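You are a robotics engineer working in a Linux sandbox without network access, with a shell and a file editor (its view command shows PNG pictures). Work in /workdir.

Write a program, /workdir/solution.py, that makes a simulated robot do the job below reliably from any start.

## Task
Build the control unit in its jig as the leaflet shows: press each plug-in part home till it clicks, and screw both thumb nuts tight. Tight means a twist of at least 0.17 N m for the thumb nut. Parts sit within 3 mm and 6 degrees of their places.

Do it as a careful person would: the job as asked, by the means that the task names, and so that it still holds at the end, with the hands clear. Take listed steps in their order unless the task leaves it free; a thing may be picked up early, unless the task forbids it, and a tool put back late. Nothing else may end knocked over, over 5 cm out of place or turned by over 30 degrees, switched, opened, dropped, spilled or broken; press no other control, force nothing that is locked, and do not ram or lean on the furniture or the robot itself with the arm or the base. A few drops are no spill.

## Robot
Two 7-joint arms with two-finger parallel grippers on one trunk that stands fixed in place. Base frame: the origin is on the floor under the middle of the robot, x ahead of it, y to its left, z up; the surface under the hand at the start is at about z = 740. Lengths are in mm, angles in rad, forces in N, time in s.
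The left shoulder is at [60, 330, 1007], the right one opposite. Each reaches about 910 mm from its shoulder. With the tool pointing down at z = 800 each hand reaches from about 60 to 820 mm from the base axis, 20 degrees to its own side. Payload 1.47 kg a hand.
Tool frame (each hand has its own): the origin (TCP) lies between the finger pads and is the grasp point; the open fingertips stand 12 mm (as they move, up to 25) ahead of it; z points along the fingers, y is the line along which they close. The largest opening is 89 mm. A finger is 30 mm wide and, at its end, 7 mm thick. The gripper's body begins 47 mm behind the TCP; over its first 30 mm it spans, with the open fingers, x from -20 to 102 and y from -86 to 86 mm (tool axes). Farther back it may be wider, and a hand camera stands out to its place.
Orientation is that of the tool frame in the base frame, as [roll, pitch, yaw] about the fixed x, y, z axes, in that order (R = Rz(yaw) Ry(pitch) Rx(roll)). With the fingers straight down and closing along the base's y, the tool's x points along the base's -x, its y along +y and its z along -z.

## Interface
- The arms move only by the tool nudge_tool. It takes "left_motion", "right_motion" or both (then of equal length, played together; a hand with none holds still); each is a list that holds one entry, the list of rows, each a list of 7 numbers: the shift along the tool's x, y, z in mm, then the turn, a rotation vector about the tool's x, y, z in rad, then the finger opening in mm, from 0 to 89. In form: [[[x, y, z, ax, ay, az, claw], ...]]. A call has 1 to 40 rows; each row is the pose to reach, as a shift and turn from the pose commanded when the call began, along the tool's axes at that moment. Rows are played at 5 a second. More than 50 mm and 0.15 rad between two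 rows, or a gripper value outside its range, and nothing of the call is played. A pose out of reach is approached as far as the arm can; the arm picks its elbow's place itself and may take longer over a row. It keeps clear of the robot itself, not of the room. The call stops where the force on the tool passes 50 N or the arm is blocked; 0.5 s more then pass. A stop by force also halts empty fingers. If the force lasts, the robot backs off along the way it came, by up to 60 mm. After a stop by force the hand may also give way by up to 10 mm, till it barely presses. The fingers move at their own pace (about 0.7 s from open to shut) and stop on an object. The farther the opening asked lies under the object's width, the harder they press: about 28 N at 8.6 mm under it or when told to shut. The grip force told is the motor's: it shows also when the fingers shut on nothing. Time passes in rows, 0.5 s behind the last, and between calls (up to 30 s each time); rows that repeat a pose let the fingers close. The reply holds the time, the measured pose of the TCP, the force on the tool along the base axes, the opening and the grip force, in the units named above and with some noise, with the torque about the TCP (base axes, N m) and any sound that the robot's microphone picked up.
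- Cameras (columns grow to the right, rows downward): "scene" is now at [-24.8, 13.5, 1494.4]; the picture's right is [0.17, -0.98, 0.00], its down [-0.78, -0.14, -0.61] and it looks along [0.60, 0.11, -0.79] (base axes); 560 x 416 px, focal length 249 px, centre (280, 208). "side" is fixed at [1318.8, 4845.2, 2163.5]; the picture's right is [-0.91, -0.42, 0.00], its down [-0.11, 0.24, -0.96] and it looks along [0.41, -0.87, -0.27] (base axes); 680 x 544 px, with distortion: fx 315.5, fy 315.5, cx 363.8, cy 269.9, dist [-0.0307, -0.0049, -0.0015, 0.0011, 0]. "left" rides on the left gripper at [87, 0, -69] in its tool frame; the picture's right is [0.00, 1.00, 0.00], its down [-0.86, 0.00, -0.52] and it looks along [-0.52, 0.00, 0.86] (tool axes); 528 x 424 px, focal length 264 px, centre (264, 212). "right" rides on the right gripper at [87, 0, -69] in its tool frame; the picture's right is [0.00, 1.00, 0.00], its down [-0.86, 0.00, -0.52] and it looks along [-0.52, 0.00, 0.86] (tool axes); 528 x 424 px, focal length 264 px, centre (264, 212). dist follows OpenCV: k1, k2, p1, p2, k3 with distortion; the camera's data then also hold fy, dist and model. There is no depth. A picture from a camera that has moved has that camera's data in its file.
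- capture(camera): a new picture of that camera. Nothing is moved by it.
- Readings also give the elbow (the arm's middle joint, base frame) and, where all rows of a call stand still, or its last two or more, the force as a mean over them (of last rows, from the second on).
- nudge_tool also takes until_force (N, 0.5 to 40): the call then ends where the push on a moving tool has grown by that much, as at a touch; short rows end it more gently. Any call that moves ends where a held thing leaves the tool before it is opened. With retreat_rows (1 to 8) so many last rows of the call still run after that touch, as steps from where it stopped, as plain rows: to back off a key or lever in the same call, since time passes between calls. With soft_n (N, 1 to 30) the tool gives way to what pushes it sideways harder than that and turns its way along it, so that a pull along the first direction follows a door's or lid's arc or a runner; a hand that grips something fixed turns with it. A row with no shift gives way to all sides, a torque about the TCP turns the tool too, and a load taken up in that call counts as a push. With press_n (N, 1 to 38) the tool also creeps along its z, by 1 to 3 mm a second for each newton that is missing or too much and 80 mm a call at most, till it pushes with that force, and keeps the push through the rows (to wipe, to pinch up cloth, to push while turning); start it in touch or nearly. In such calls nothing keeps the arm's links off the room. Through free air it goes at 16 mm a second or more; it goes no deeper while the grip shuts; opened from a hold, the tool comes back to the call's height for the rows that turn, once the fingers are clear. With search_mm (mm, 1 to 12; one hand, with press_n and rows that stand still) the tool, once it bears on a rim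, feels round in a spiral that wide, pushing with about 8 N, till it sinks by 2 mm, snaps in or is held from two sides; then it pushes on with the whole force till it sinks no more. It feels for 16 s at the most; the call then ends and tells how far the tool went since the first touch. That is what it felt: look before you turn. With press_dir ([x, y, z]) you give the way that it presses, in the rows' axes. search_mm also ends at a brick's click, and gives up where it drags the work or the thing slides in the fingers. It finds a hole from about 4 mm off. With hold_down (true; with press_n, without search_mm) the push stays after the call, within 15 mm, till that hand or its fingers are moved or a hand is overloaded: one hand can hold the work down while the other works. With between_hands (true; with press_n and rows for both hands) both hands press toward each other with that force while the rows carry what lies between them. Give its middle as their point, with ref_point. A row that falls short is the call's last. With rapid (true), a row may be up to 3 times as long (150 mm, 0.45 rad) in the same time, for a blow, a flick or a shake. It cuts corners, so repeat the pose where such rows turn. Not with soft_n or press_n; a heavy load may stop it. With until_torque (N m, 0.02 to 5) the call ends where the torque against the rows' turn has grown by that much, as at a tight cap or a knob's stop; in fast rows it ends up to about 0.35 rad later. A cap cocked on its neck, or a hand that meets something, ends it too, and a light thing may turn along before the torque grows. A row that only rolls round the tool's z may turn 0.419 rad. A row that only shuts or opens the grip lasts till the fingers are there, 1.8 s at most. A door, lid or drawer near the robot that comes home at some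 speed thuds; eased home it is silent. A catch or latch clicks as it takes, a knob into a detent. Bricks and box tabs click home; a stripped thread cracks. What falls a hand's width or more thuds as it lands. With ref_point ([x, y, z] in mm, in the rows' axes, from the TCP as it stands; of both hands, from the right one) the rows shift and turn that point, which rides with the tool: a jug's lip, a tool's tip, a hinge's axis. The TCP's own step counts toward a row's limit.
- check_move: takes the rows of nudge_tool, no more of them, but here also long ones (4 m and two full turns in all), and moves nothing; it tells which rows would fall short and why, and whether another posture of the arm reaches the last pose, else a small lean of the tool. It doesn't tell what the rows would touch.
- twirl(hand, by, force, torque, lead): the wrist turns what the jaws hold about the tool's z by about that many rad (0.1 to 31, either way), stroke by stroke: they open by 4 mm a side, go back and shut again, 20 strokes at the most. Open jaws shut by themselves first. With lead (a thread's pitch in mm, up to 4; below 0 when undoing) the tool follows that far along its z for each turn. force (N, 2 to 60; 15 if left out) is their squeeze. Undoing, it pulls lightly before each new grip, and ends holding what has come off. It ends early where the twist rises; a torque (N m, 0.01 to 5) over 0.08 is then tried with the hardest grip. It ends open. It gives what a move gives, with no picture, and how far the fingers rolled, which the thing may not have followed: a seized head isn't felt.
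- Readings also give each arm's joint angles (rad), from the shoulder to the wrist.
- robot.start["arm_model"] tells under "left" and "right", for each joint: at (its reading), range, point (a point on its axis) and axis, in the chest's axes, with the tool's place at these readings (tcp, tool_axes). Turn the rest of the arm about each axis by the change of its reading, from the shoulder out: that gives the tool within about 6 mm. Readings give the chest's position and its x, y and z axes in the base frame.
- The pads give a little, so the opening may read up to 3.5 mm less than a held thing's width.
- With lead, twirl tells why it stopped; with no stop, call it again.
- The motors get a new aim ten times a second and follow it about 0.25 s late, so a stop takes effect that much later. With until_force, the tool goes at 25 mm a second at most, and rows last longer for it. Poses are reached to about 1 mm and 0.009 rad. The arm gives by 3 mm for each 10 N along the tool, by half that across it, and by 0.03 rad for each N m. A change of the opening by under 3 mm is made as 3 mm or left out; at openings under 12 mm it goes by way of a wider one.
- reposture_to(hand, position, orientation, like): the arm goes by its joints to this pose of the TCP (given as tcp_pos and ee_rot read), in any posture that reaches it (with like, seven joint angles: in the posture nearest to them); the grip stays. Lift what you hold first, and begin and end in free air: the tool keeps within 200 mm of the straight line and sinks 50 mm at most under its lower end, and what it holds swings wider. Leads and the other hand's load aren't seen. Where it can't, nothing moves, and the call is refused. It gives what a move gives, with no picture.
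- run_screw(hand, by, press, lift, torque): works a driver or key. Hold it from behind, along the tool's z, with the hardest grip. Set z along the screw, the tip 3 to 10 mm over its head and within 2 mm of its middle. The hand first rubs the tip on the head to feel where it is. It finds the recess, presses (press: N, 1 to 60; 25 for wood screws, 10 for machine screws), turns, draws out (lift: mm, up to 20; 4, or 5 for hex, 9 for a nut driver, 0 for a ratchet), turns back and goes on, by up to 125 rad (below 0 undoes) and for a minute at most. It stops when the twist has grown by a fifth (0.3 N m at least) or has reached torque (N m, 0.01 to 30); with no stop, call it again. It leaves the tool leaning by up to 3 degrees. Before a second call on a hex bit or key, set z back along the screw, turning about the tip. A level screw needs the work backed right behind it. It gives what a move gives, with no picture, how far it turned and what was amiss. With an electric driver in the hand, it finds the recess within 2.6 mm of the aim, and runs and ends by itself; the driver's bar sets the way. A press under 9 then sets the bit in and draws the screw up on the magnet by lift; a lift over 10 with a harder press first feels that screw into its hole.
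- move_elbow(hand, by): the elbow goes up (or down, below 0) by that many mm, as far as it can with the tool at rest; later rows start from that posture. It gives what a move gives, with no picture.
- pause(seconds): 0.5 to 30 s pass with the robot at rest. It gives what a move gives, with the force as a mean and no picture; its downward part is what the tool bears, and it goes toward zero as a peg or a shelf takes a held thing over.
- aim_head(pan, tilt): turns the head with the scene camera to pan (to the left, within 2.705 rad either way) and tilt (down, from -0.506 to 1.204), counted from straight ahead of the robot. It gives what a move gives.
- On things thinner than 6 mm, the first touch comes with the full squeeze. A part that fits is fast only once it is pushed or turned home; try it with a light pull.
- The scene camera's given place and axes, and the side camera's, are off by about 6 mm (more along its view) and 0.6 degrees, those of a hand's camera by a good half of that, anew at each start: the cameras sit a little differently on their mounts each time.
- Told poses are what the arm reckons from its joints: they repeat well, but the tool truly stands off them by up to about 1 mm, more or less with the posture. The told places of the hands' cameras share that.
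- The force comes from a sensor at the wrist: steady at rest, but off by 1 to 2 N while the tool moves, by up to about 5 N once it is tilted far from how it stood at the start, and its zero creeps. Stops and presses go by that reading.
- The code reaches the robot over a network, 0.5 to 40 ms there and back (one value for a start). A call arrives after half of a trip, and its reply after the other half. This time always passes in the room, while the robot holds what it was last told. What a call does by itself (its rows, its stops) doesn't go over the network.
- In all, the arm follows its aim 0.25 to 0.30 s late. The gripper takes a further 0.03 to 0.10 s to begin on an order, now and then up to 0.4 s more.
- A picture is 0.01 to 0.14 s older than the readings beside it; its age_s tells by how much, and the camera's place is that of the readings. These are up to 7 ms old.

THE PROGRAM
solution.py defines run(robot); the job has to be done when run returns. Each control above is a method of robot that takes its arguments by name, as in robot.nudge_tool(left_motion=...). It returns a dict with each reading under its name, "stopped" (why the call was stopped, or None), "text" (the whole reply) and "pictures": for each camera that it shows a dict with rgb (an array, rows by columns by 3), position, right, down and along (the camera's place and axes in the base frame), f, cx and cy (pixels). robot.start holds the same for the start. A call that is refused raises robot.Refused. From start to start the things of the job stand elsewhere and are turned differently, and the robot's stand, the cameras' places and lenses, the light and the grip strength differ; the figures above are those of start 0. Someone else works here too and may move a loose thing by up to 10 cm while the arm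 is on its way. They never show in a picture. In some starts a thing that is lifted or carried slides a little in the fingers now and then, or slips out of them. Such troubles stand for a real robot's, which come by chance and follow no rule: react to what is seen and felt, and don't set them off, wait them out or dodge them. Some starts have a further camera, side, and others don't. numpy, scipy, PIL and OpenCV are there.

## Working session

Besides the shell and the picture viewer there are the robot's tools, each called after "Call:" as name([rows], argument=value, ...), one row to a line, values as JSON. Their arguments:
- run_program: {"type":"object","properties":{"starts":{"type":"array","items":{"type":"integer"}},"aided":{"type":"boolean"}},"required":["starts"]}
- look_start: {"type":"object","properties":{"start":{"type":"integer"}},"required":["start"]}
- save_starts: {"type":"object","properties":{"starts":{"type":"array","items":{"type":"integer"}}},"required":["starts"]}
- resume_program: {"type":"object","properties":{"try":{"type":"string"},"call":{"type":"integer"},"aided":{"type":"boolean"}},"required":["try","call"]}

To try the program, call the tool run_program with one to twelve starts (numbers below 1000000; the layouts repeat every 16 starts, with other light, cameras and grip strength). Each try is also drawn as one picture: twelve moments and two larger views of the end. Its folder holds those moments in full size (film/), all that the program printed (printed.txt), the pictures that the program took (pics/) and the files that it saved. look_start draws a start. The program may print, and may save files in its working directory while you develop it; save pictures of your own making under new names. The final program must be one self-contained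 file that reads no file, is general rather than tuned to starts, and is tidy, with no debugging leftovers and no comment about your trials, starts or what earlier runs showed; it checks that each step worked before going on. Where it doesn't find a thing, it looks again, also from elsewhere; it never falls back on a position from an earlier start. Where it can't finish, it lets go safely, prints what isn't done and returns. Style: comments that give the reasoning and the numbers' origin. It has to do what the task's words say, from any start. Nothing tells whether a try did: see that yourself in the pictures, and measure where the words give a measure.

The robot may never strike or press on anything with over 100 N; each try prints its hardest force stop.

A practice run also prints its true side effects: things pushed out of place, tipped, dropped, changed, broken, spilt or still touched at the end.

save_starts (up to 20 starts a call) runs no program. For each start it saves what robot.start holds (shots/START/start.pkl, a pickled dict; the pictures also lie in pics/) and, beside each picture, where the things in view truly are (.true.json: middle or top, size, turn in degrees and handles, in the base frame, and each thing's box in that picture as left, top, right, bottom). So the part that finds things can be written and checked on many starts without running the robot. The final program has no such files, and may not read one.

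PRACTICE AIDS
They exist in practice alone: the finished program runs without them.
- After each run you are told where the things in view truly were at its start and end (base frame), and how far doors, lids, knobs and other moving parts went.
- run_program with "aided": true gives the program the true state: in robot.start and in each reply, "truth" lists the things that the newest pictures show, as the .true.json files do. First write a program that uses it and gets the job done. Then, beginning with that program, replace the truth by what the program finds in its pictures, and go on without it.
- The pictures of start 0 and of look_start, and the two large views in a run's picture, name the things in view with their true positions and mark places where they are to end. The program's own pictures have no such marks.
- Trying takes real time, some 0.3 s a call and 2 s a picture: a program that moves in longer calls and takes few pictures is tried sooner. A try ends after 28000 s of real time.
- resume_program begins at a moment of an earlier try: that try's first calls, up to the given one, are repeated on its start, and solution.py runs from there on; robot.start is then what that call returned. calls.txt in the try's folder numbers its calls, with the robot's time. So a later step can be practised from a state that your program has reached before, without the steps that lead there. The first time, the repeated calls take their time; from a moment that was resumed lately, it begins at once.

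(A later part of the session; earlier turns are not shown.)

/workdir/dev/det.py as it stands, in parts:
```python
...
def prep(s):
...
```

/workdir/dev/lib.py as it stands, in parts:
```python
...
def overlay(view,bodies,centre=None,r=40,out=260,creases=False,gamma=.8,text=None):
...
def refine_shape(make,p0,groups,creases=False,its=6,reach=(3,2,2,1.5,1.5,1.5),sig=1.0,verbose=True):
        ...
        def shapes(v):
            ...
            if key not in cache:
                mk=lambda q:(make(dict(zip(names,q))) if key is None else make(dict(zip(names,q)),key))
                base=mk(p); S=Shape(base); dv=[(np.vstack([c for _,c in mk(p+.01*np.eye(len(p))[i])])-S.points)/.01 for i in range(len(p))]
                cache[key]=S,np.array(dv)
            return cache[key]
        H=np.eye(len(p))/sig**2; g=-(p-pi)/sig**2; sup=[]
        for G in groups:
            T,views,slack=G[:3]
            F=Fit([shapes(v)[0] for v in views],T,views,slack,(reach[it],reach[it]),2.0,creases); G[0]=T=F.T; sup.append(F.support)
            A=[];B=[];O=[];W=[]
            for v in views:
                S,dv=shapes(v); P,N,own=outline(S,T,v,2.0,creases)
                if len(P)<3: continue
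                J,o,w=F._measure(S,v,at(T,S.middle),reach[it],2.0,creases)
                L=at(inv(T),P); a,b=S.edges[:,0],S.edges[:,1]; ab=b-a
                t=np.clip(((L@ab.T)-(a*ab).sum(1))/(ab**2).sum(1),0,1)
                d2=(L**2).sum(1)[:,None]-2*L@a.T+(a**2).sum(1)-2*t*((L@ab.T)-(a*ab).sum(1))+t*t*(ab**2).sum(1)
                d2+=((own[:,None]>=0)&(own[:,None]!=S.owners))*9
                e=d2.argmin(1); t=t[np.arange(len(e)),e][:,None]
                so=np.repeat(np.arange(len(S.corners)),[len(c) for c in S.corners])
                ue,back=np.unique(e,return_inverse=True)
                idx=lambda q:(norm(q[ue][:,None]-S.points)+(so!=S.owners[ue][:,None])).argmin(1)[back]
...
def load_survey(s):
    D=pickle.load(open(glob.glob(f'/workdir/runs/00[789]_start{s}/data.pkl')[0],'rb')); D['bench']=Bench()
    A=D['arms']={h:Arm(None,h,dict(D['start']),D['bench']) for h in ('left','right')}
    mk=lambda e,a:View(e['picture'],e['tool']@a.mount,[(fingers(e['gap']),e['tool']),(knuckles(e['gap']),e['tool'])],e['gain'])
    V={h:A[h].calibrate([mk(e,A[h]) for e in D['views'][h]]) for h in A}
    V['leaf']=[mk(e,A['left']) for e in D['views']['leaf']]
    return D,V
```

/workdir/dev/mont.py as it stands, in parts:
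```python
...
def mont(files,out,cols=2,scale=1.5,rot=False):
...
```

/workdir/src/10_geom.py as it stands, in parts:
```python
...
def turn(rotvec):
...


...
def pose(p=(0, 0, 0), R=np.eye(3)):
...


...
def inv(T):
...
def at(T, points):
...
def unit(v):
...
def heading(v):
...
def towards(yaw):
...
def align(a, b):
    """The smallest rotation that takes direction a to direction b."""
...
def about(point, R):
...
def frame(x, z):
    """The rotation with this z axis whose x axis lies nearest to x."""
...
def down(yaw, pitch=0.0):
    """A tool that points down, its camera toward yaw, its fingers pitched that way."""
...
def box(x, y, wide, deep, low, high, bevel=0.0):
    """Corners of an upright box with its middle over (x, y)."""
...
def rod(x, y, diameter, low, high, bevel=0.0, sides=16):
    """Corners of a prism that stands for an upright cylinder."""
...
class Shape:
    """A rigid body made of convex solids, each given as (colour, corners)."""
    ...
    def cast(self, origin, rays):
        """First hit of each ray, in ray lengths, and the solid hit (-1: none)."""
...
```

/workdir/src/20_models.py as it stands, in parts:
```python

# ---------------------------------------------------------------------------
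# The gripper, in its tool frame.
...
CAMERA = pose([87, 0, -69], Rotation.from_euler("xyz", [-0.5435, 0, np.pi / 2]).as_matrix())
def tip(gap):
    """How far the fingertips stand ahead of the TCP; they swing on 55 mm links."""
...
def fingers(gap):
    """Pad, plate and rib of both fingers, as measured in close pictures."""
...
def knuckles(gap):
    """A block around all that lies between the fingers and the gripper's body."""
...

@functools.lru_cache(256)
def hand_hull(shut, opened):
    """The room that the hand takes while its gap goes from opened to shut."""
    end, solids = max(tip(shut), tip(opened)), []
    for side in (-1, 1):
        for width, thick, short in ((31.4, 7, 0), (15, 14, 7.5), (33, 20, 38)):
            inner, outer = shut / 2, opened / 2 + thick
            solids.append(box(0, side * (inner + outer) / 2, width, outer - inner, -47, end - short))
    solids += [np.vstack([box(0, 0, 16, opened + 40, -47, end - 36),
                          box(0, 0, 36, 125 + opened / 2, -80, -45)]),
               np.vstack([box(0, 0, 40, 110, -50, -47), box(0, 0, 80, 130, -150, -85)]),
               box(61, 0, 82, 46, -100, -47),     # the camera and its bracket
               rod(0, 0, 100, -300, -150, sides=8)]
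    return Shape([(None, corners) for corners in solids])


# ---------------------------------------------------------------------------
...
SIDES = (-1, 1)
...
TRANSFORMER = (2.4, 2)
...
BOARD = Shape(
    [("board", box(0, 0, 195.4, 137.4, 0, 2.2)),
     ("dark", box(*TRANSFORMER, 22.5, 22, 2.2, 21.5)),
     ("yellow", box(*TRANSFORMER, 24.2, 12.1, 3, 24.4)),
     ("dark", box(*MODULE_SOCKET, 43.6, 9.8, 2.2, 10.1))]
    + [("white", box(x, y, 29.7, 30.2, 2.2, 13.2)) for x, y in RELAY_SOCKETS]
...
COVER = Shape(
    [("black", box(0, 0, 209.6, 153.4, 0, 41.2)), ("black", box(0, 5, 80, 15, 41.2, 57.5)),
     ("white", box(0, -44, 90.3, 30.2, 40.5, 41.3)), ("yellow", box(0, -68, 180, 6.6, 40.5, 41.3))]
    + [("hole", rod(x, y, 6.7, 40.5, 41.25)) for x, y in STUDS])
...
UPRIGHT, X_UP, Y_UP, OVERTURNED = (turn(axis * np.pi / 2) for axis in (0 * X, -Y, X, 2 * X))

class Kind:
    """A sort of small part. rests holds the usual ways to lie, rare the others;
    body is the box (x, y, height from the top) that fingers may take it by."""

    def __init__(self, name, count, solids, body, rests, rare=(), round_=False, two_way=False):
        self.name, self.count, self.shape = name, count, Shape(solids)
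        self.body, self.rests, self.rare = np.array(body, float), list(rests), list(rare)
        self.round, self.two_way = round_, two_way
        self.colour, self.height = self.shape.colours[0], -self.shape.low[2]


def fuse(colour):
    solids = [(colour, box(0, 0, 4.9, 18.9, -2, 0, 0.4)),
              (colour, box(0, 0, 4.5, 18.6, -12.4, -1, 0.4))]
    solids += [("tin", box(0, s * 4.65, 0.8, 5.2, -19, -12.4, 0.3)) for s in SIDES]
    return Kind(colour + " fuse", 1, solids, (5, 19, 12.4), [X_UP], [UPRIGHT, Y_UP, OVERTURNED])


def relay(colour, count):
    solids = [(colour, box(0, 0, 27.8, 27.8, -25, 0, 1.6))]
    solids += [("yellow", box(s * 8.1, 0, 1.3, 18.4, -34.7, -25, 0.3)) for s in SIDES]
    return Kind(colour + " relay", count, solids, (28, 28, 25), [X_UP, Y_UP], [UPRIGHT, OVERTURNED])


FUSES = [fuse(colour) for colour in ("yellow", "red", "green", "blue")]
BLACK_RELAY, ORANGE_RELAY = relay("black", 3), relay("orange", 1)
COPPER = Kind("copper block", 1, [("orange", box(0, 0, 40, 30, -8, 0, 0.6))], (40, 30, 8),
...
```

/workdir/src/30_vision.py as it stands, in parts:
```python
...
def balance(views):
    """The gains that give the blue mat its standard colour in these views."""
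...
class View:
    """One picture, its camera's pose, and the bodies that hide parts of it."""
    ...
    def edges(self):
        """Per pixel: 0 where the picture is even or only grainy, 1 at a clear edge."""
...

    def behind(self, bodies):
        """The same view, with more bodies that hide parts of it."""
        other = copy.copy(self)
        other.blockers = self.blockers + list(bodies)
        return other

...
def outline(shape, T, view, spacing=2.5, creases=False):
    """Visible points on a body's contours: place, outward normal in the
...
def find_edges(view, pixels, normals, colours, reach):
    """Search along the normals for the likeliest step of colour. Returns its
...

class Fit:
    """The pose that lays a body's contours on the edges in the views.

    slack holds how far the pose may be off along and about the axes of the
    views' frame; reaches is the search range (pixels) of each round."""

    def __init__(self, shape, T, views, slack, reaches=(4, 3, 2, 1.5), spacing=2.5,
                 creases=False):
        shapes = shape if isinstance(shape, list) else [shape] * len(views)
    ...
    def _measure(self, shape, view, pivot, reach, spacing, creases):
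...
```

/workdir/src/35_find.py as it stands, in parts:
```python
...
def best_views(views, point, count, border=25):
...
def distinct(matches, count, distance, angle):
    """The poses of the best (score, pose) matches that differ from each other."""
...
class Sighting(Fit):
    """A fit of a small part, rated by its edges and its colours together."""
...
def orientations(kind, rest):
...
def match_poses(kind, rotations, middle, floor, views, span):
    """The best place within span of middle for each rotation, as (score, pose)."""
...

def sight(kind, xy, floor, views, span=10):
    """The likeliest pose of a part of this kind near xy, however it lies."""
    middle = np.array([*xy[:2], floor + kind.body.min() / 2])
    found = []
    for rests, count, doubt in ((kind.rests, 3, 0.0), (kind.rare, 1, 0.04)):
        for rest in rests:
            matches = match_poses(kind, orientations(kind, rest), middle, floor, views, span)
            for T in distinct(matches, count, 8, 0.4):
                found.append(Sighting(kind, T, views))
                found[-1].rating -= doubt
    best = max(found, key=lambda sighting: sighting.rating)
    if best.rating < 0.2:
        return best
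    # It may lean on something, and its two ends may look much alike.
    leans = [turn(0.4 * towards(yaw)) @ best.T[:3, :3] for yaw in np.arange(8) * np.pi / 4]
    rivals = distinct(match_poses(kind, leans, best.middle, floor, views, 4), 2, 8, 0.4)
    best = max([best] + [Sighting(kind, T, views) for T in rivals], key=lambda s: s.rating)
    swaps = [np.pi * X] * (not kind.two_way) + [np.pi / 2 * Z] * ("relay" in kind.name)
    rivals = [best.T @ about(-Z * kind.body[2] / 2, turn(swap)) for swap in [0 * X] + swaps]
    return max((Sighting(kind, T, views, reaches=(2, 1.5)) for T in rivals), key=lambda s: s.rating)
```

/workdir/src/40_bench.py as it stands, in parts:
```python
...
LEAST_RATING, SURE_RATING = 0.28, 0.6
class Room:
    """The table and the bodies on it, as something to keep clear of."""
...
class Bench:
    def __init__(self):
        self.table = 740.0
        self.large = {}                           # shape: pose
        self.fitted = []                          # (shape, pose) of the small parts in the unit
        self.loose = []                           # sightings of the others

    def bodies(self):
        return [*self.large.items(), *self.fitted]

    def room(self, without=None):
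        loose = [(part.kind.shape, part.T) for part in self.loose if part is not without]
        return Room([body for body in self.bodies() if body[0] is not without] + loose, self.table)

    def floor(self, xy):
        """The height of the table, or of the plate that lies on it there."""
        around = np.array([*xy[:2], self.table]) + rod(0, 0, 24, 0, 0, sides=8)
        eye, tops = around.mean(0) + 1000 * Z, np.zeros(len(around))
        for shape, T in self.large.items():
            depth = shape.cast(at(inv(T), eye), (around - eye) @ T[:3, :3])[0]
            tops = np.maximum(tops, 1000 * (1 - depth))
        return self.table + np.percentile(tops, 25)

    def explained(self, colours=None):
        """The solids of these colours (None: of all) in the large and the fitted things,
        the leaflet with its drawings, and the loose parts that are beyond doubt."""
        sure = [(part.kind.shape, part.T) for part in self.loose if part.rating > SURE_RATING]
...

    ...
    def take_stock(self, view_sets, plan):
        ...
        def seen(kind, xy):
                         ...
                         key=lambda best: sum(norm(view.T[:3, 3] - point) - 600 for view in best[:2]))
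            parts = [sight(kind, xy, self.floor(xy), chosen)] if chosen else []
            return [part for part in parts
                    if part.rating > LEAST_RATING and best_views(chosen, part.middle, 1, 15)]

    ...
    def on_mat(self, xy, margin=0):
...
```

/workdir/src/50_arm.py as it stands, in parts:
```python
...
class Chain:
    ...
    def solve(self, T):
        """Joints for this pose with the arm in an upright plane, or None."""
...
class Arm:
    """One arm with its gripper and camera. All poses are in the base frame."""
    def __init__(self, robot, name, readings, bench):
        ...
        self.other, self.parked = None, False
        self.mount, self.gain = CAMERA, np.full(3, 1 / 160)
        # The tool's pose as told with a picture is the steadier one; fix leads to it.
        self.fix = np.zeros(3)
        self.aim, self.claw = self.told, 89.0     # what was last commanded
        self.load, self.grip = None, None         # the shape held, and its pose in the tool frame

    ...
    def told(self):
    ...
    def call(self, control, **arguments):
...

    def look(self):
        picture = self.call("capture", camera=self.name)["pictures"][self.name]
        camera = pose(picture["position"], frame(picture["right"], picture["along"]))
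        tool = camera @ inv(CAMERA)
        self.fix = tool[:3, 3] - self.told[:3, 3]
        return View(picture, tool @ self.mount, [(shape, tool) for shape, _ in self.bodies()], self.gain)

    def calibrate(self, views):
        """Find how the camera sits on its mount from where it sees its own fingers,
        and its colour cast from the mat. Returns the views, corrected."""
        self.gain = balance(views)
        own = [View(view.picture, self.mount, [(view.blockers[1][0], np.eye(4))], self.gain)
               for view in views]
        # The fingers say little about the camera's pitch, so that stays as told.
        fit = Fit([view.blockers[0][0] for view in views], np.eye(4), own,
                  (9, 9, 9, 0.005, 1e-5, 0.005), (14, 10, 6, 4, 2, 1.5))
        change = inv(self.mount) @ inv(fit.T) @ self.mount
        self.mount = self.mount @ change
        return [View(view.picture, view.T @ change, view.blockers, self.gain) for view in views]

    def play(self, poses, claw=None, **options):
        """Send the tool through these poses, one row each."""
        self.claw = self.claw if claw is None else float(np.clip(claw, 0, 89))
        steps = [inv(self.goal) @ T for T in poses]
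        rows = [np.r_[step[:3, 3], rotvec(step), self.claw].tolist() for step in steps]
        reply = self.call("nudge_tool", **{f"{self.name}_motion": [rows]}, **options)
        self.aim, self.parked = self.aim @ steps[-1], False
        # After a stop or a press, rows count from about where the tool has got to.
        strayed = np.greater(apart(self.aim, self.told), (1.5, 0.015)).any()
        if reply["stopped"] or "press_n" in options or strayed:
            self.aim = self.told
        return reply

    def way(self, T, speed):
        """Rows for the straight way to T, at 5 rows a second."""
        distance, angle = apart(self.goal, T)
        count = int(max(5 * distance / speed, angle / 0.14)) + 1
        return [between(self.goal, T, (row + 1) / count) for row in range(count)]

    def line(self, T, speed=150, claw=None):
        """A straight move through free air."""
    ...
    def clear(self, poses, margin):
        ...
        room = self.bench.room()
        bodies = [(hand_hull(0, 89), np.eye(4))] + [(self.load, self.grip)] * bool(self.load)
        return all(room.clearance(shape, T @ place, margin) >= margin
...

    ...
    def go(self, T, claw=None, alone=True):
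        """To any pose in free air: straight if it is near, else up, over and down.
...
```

View /workdir/v/a.png

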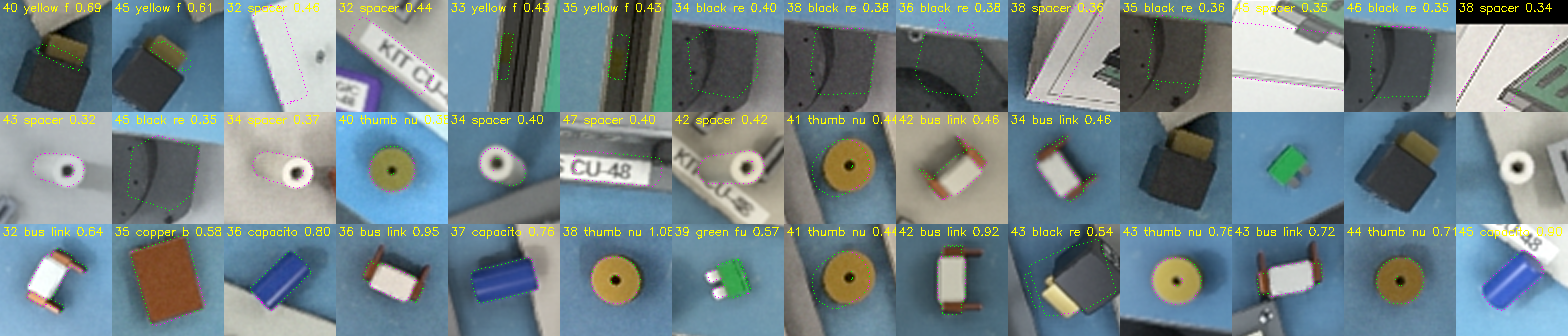

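```bash
cd /workdir; python - <<'E'
p='src/30_vision.py'; s=open(p).read()
s=s[:s.index('class Fit:')]+'''def edge_rows(shape, T, view, pivot, reach, spacing, creases):
    """For each contour point: how it moves in the picture as the body shifts and
    turns about pivot, how far off the edge lies, and how clear that edge is."""
    points, normals, owners = outline(shape, T, view, spacing, creases)
    if not len(points):
        return np.zeros((0, 6)), np.zeros(0), np.zeros(0)
    pixels = view.pixels(points)
    colours = np.array(shape.colours + ["crease"])[owners]
    offsets, weights = find_edges(view, pixels, normals, colours, reach)
    shift = np.stack([((view.pixels(points + 0.01 * axis) - pixels) * normals).sum(1) * 100
                      for axis in (X, Y, Z)], 1)
    return np.c_[shift, np.cross(points - pivot, shift)], offsets, weights


def robust_step(rows, reach, slack, moved):
    """Least squares that sheds stray edges. Also returns the support: the share
    of the contour that then lies on a clear edge."""
    slopes, offsets, weights = (np.concatenate(column) for column in zip(*rows))
    stiffness, step = np.diag(1 / np.square(slack)), np.zeros(len(slack))
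    if len(offsets) < 8:
        return step, 0.0
    for scale in np.geomspace(reach, max(0.2 * reach, 0.45), 4):
        trust = weights / (1 + ((offsets - slopes @ step) / scale) ** 2) ** 2
        normal = slopes.T @ (slopes * trust[:, None]) + stiffness
        step = np.linalg.solve(normal, slopes.T @ (trust * offsets) - stiffness @ moved)
    return step, np.mean(weights * np.exp(-((offsets - slopes @ step) / 0.8) ** 2))


class Fit:
    """The pose that lays a body's contours on the edges in the views.

    slack holds how far the pose may be off along and about the axes of the
    views' frame; reaches is the search range (pixels) of each round."""

    def __init__(self, shape, T, views, slack, reaches=(4, 3, 2, 1.5), spacing=2.5,
                 creases=False):
        self.T, moved = T, np.zeros(6)
        for reach in reaches:
            pivot = at(self.T, shape.middle)
            rows = [edge_rows(shape, self.T, view, pivot, reach, spacing, creases) for view in views]
            step, self.support = robust_step(rows, reach, slack, moved)
            moved += step
            self.T = pose(step[:3]) @ about(pivot, turn(step[3:])) @ self.T
'''
s=s.replace('''    def behind(self, bodies):''','''    def remounted(self, change, gain):
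        """The same picture, taken by a camera that sits and sees a little differently."""
        return View(self.picture, self.T @ change, self.blockers, gain)

    def behind(self, bodies):''')
open(p,'w').write(s)

p='src/35_find.py'; s=open(p).read()
s=s[:s.index('def sight(')]+'''def settled(kind, T, floor):
    """The pose nearest to T in which the part lies flat on the floor."""
    R = T[:3, :3]
    up = max(np.r_[R.T, -R.T], key=lambda axis: axis[2])
    if kind.round:
        up = R[:, 2] * np.sign(R[2, 2]) if abs(R[2, 2]) > 0.7 else unit(Z - R[2, 2] * R[:, 2])
    T = about(at(T, kind.shape.middle), align(up, Z)) @ T
    return pose(Z * (floor - at(T, kind.shape.points)[:, 2].min())) @ T


def best_of(sightings):
    return max(sightings, key=lambda sighting: sighting.rating)


def settle_on(part, floors, views):
    """Fit a part anew. Its ends, or a relay's sides, may look much alike, so each
    is tried; and it lies flat unless it clearly leans and has something to lean on."""
    kind, found = part.kind, []
    swaps = [0 * X] + [np.pi * X] * (not kind.two_way) + [np.pi / 2 * Z] * (kind in RELAYS)
    for swap in swaps:
        T = part.T @ about(-Z * kind.body[2] / 2, turn(swap))
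        leaning = Sighting(kind, T, views, reaches=(3, 2, 1.5))
        leaning.rating -= 0.05 if np.ptp(floors) > 2 else 0.2
        lowest = at(leaning.T, kind.shape.points)[:, 2].min()
        flat = settled(kind, leaning.T, floors[abs(floors - lowest).argmin()])
        found += [leaning, Sighting(kind, flat, views, (3, 3, 0.3, 0.001, 0.001, 0.2), (3, 2, 1.5))]
    return best_of(found)


def sight(kind, xy, floors, views, span=10):
    """The likeliest pose of a part of this kind near xy, however it lies.
    floors holds the heights of what is under that place."""
    floor = np.percentile(floors, 25)
    middle, found = np.array([*xy[:2], floor + kind.body.min() / 2]), []
    for rest in kind.rests + kind.rare:
        usual = any(rest is other for other in kind.rests)
        matches = match_poses(kind, orientations(kind, rest), middle, floor, views, span)
        found.append(best_of(Sighting(kind, T, views) for T in distinct(matches, 1 + 2 * usual, 8, 0.4)))
        found[-1].rating -= 0.06 * (not usual)
    best = best_of(found)
    if best.rating < 0.2:
        return best
    if np.ptp(floors) > 2:
        leans = [turn(0.4 * towards(yaw)) @ best.T[:3, :3] for yaw in np.arange(8) * np.pi / 4]
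        rivals = distinct(match_poses(kind, leans, best.middle, floor, views, 4), 3, 8, 0.4)
        best = best_of([best] + [Sighting(kind, T, views) for T in rivals])
    return settle_on(best, floors, views)
'''
open(p,'w').write(s)

p='src/40_bench.py'; s=open(p).read()
a=s.index('    def floor('); b=s.index('    def explained(')
s=s[:a]+'''    def floors(self, xy):
        """The heights of the table and the large things round about a place."""
        around = np.vstack([rod(*xy[:2], size, self.table, self.table) for size in (16, 30, 44)])
        eye, tops = around.mean(0) + 1000 * Z, np.zeros(len(around))
        for shape, T in self.bodies():
            depth = shape.cast(at(inv(T), eye), (around - eye) @ T[:3, :3])[0]
            tops = np.maximum(tops, 1000 * (1 - depth))
        return self.table + tops

'''+s[b:]
s=s.replace('self.floor(xy)','self.floors(xy)')
s=s.replace('''            return [part for part in parts
                    if part.rating > LEAST_RATING and best_views(chosen, part.middle, 1, 15)]''','''            return [part for part in parts if part.rating > LEAST_RATING
                    and self.on_mat(part.middle[:2]) and best_views(chosen, part.middle, 1, 15)]''')
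s=s.replace('''        return Room([body for body in self.bodies() if body[0] is not without] + loose, self.table)''','''        return Room(self.bodies() + loose, self.table)''').replace("def room(self, without=None):","def room(self):").replace(" for part in self.loose if part is not without]"," for part in self.loose]")
s=s.replace("        self.loose = []                           # sightings of the others\n","        self.loose = []                           # sightings of the others\n        self.rim = None                           # the lines that bound the mat\n")
open(p,'w').write(s)

p='src/20_models.py'; s=open(p).read()
a=s.index('@functools.lru_cache(256)'); b=s.index('# ------',a)
s=s[:a]+'''@functools.lru_cache(256)
def hand_hull(gap, with_fingers=True):
    """The room that the hand takes."""
    end = tip(gap)
    layers = [(33, 20, 38)] + [(31.4, 7, 0), (15, 14, 7.5)] * with_fingers
    solids = [box(0, side * (gap + thick) / 2, width, thick, -47, end - short)
              for side in (-1, 1) for width, thick, short in layers]
    solids += [np.vstack([box(0, 0, 16, gap + 40, -47, end - 36),
                          box(0, 0, 36, 125 + gap / 2, -80, -45)]),
               np.vstack([box(0, 0, 40, 110, -50, -47), box(0, 0, 80, 130, -150, -85)]),
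               box(61, 0, 82, 46, -100, -47),     # the camera and its bracket
               rod(0, 0, 100, -300, -150, sides=8)]
    return Shape([(None, corners) for corners in solids])


'''+s[b:]
a=s.index('class Kind:'); b=s.index('def fuse(')
s=s[:a]+'''class Kind:
    """A sort of part. body is the box (x, y, height) that fingers may take it by,
    top the middle of that box's top, and bite how far down they take it to fit it.
    rests holds its usual ways to lie, rare the others."""

    def __init__(self, name, count, shape, body, bite, rests=(), rare=(), round_=False,
                 two_way=False, top=(0, 0, 0)):
        self.name, self.count, self.shape, self.bite = name, count, shape, bite
        self.body, self.top = np.array(body, float), np.array(top, float)
        self.rests, self.rare, self.round, self.two_way = list(rests), list(rare), round_, two_way
        self.colour, self.height = shape.colours[0], top[2] - shape.low[2]
        self.large = shape.radius > 100


'''+s[b:]
s=s.replace('1, solids, (5, 19, 12.4), [X_UP]','1, Shape(solids), (4.8, 18.8, 12.4), 6.2,\n                [X_UP]').replace('count, solids, (28, 28, 25), [X_UP, Y_UP]','count, Shape(solids), (28, 28, 25), 12,\n                [X_UP, Y_UP]')
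s=s[:s.index('BLACK_RELAY, ORANGE_RELAY =')]+'''RELAYS = BLACK_RELAY, ORANGE_RELAY = relay("black", 3), relay("orange", 1)
COPPER = Kind("copper block", 1, Shape([("orange", box(0, 0, 40, 30, -8, 0, 0.6))]),
              (40, 30, 8), 4.6, [UPRIGHT], [X_UP, Y_UP], two_way=True)
MODULE = Kind("logic module", 1,
              Shape([("purple", box(0, 0, 39.6, 9, -27, 0, 1.5)),
                     ("yellow", box(0, 0, 34, 1.6, -33.8, -27, 0.5)),
                     ("label", box(0, 0, 29.3, 9.1, -19.3, -4.7))]),
              (40, 9, 27), 13, [Y_UP], [UPRIGHT, X_UP, OVERTURNED])
CAPACITOR = Kind("capacitor", 2,
                 Shape([("blue", rod(0, 0, 17.6, -32, 0, 1)), ("tin", rod(0, 0, 14, -1, 0.1))]),
                 (18, 18, 32), 15, [X_UP, UPRIGHT], [OVERTURNED], round_=True)
LINK = Kind("bus link", 2,
            Shape([("orange", box(0, 0, 8.4, 30.5, -12.1, -2.2, 0.5)),
                   ("white", box(0, 0, 12.1, 21, -13, 0, 1.5))]
                  + [("orange", box(0, s * 13.1, 6.5, 1.2, -21.9, -12.1, 0.3)) for s in SIDES]),
            (12, 30.5, 12.5), 6.2, [X_UP], [UPRIGHT, OVERTURNED, Y_UP])
SPACER = Kind("spacer", 2,
              Shape([("white", rod(0, 0, 14, -42, 0)), ("hole", rod(0, 0, 5.6, -42.05, 0.05))]),
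              (14, 14, 42), 18, [UPRIGHT, X_UP], round_=True, two_way=True)
NUT = Kind("thumb nut", 2,
           Shape([("yellow", rod(0, 0, 24.4, -14, 0)), ("hole", rod(0, 0, 5, -14.05, 0.05))]),
           (24.4, 24.4, 14), 10, [UPRIGHT], [X_UP], round_=True, two_way=True)
KINDS = [MODULE, BLACK_RELAY, ORANGE_RELAY, COPPER, CAPACITOR, NUT, LINK, *FUSES, SPACER]

# The board is taken by its transformer, the cover by its handle.
POWER_BOARD = Kind("power board", 1, BOARD, (24.2, 22, 22), 18, top=(*TRANSFORMER, 24.4))
UNIT_COVER = Kind("cover", 1, COVER, (80, 15, 16), 13.5, top=(0, 5, 57.5))
'''
open(p,'w').write(s)

p='src/50_arm.py'; s=open(p).read()
a=s.index('    def look(self):'); b=s.index('    def play(')
s=s[:a]+'''    def look(self):
        picture = self.call("capture", camera=self.name)["pictures"][self.name]
        camera = pose(picture["position"], frame(picture["right"], picture["along"]))
        tool = pose(self.lift * Z) @ camera @ inv(CAMERA)
        self.fix = tool[:3, 3] - self.told[:3, 3]
        return View(picture, self.tool @ self.mount, self.bodies(), self.gain)

    def calibrate(self, views):
        """Find how the camera sits on its mount from where it sees its own fingers,
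        and its colour cast from the mat. Returns the views, corrected."""
        self.gain = balance(views)
        own = [View(view.picture, self.mount, [(knuckles(self.gap), np.eye(4))], self.gain)
               for view in views]
        # The fingers say little about the camera's pitch; square_up finds that.
        fit = Fit(fingers(self.gap), np.eye(4), own, (9, 9, 9, 0.005, 1e-5, 0.005),
                  (14, 10, 6, 4, 2, 1.5))
        change = inv(self.mount) @ inv(fit.T) @ self.mount
        self.mount = self.mount @ change
        return [view.remounted(change, self.gain) for view in views]

    def square_up(self, shape, T, views):
        """Find how the camera is turned, and this arm's error in height, from a fixed
        thing on the table seen with the wrist turned three ways. The camera is turned
        about the fingertips, which so stay where they were seen."""
        yaw, extra = heading(T[:3, 3] - self.chain.shoulder), []
        for swing in (-1.6, 0, 1.6):
            self.go(pose(T[:3, 3] + 125 * Z, down(yaw + swing)))
            extra.append(self.look())
        hinge, change, moved = at(inv(self.mount), 10 * Z), np.eye(4), np.zeros(9)
        for reach in (7, 5, 3, 2, 1.5):
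            rows = []
            for view in (view.remounted(change, self.gain) for view in extra):
                slopes, *rest = edge_rows(shape, T, view, T[:3, 3], reach, 4, True)
                turning = slopes[:, 3:] + np.cross(T[:3, 3] - at(view.T, hinge), slopes[:, :3])
                rows.append((np.c_[slopes, -turning @ view.T[:3, :3]], *rest))
            step = robust_step(rows, reach, (5, 5, 5, 0.001, 0.001, 0.05, 0.01, 0.01, 2e-4), moved)[0]
            moved += step
            T = pose(step[:3]) @ about(T[:3, 3], turn(step[3:6])) @ T
            change = change @ about(hinge, turn(step[6:]))
        self.mount, self.lift = self.mount @ change, self.bench.table - T[2, 3]
        rise = pose(self.lift * Z)
        return rise @ T, [view.remounted(change, self.gain).moved(rise) for view in views + extra]

'''+s[b:]
s=s.replace("self.mount, self.gain = CAMERA, np.full(3, 1 / 160)","self.mount, self.gain, self.lift = CAMERA, np.full(3, 1 / 160), 0.0")
s=s.replace("bodies = [(hand_hull(0, 89), np.eye(4))] + [(self.load, self.grip)] * bool(self.load)","bodies = [(hand_hull(round(self.gap)), np.eye(4))]\n        bodies.append((self.load.shape, self.grip) if self.load else (hand_hull(89), np.eye(4)))").replace("# the shape held,","# the kind held,")
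open(p,'w').write(s)
p='dev/lib.py'; s=open(p).read()
s=s.replace("Arm(None,h,dict(D['start']),D['bench'])","Arm(None,h,dict(D['start'],left_finger_gap=80.,right_finger_gap=80.),D['bench'])")
s=s.replace("F=Fit([shapes(v)[0] for v in views],T,","F=Fit(shapes(views[0])[0],T,").replace("F._measure(S,v,","edge_rows(S,T,v,")
open(p,'w').write(s)
E
OMP_NUM_THREADS=1 python dev/det.py; cat > /tmp/a.py <<'E'
import sys; sys.path.insert(0,'/workdir/dev')
from det import *
D,V,b=prep(43); v=V['right'][1]; print(v.pixels(np.array([345,79,742.])))
mont([overlay(v,[],None,out=528),overlay(View(v.picture,v.T),v.blockers,None,out=528)][1:],'v/a.png',1,1)
E
python /tmp/a.py
```

```text
time 106.92072224617004 292 missed [(35, 'thumb nut', [373.0, -63.0, 750.0]), (40, 'black relay', [363.0, 84.0, 754.0]), (40, 'thumb nut', [350.0, -101.0, 747.0]), (43, 'green fuse', [345.0, 79.0, 742.0]), (45, 'black relay', [370.0, 65.0, 754.0]), (47, 'white spacer', [588.0, 124.0, 767.0])] short [(35, 'thumb nut'), (40, 'black relay'), (40, 'thumb nut'), (43, 'green fuse'), (45, 'black relay'), (47, 'spacer')]
logic module 16 good [0.51 0.57 0.72] extra 0 [] tilt off 0
black relay 46 good [0.48 0.52 0.8 ] extra 1 [0.28] tilt off 1
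orange relay 16 good [0.61 0.66 0.81] extra 0 [] tilt off 0
copper block 16 good [0.47 0.59 0.8 ] extra 0 [] tilt off 0
capacitor 32 good [0.61 0.61 0.75] extra 0 [] tilt off 3
thumb nut 30 good [0.4  0.41 0.63] extra 0 [] tilt off 2
bus link 32 good [0.42 0.45 0.62] extra 0 [] tilt off 3
yellow fuse 16 good [0.68 0.71 0.78] extra 3 [0.42 0.47 0.66] tilt off 0
red fuse 16 good [0.45 0.54 0.79] extra 0 [] tilt off 0
green fuse 15 good [0.47 0.52 0.58] extra 0 [] tilt off 0
blue fuse 16 good [0.53 0.55 0.73] extra 0 [] tilt off 0
spacer 31 good [0.29 0.35 0.72] extra 6 [0.41 0.43 0.44] tilt off 0
[ 67.58 284.89]
```

```bash
cd /workdir; ls; wc -l src/*.py dev/*.py
```

```text
dev
pics
runs
shots
solution.py
src
start0
v
   10 src/00_head.py
  170 src/10_geom.py
  169 src/20_models.py
  209 src/30_vision.py
  254 src/35_find.py
  113 src/40_bench.py
  273 src/50_arm.py
   68 dev/ba.py
   30 dev/base0.py
   44 dev/big.py
   38 dev/collect.py
   17 dev/collect_head.py
   32 dev/det.py
   23 dev/det2.py
   34 dev/fing.py
   38 dev/kin0.py
   92 dev/lib.py
   15 dev/mont.py
   41 dev/small.py
   11 dev/t1.py
   32 dev/tail_survey.py
    9 dev/truth_list.py
 1722 total
```

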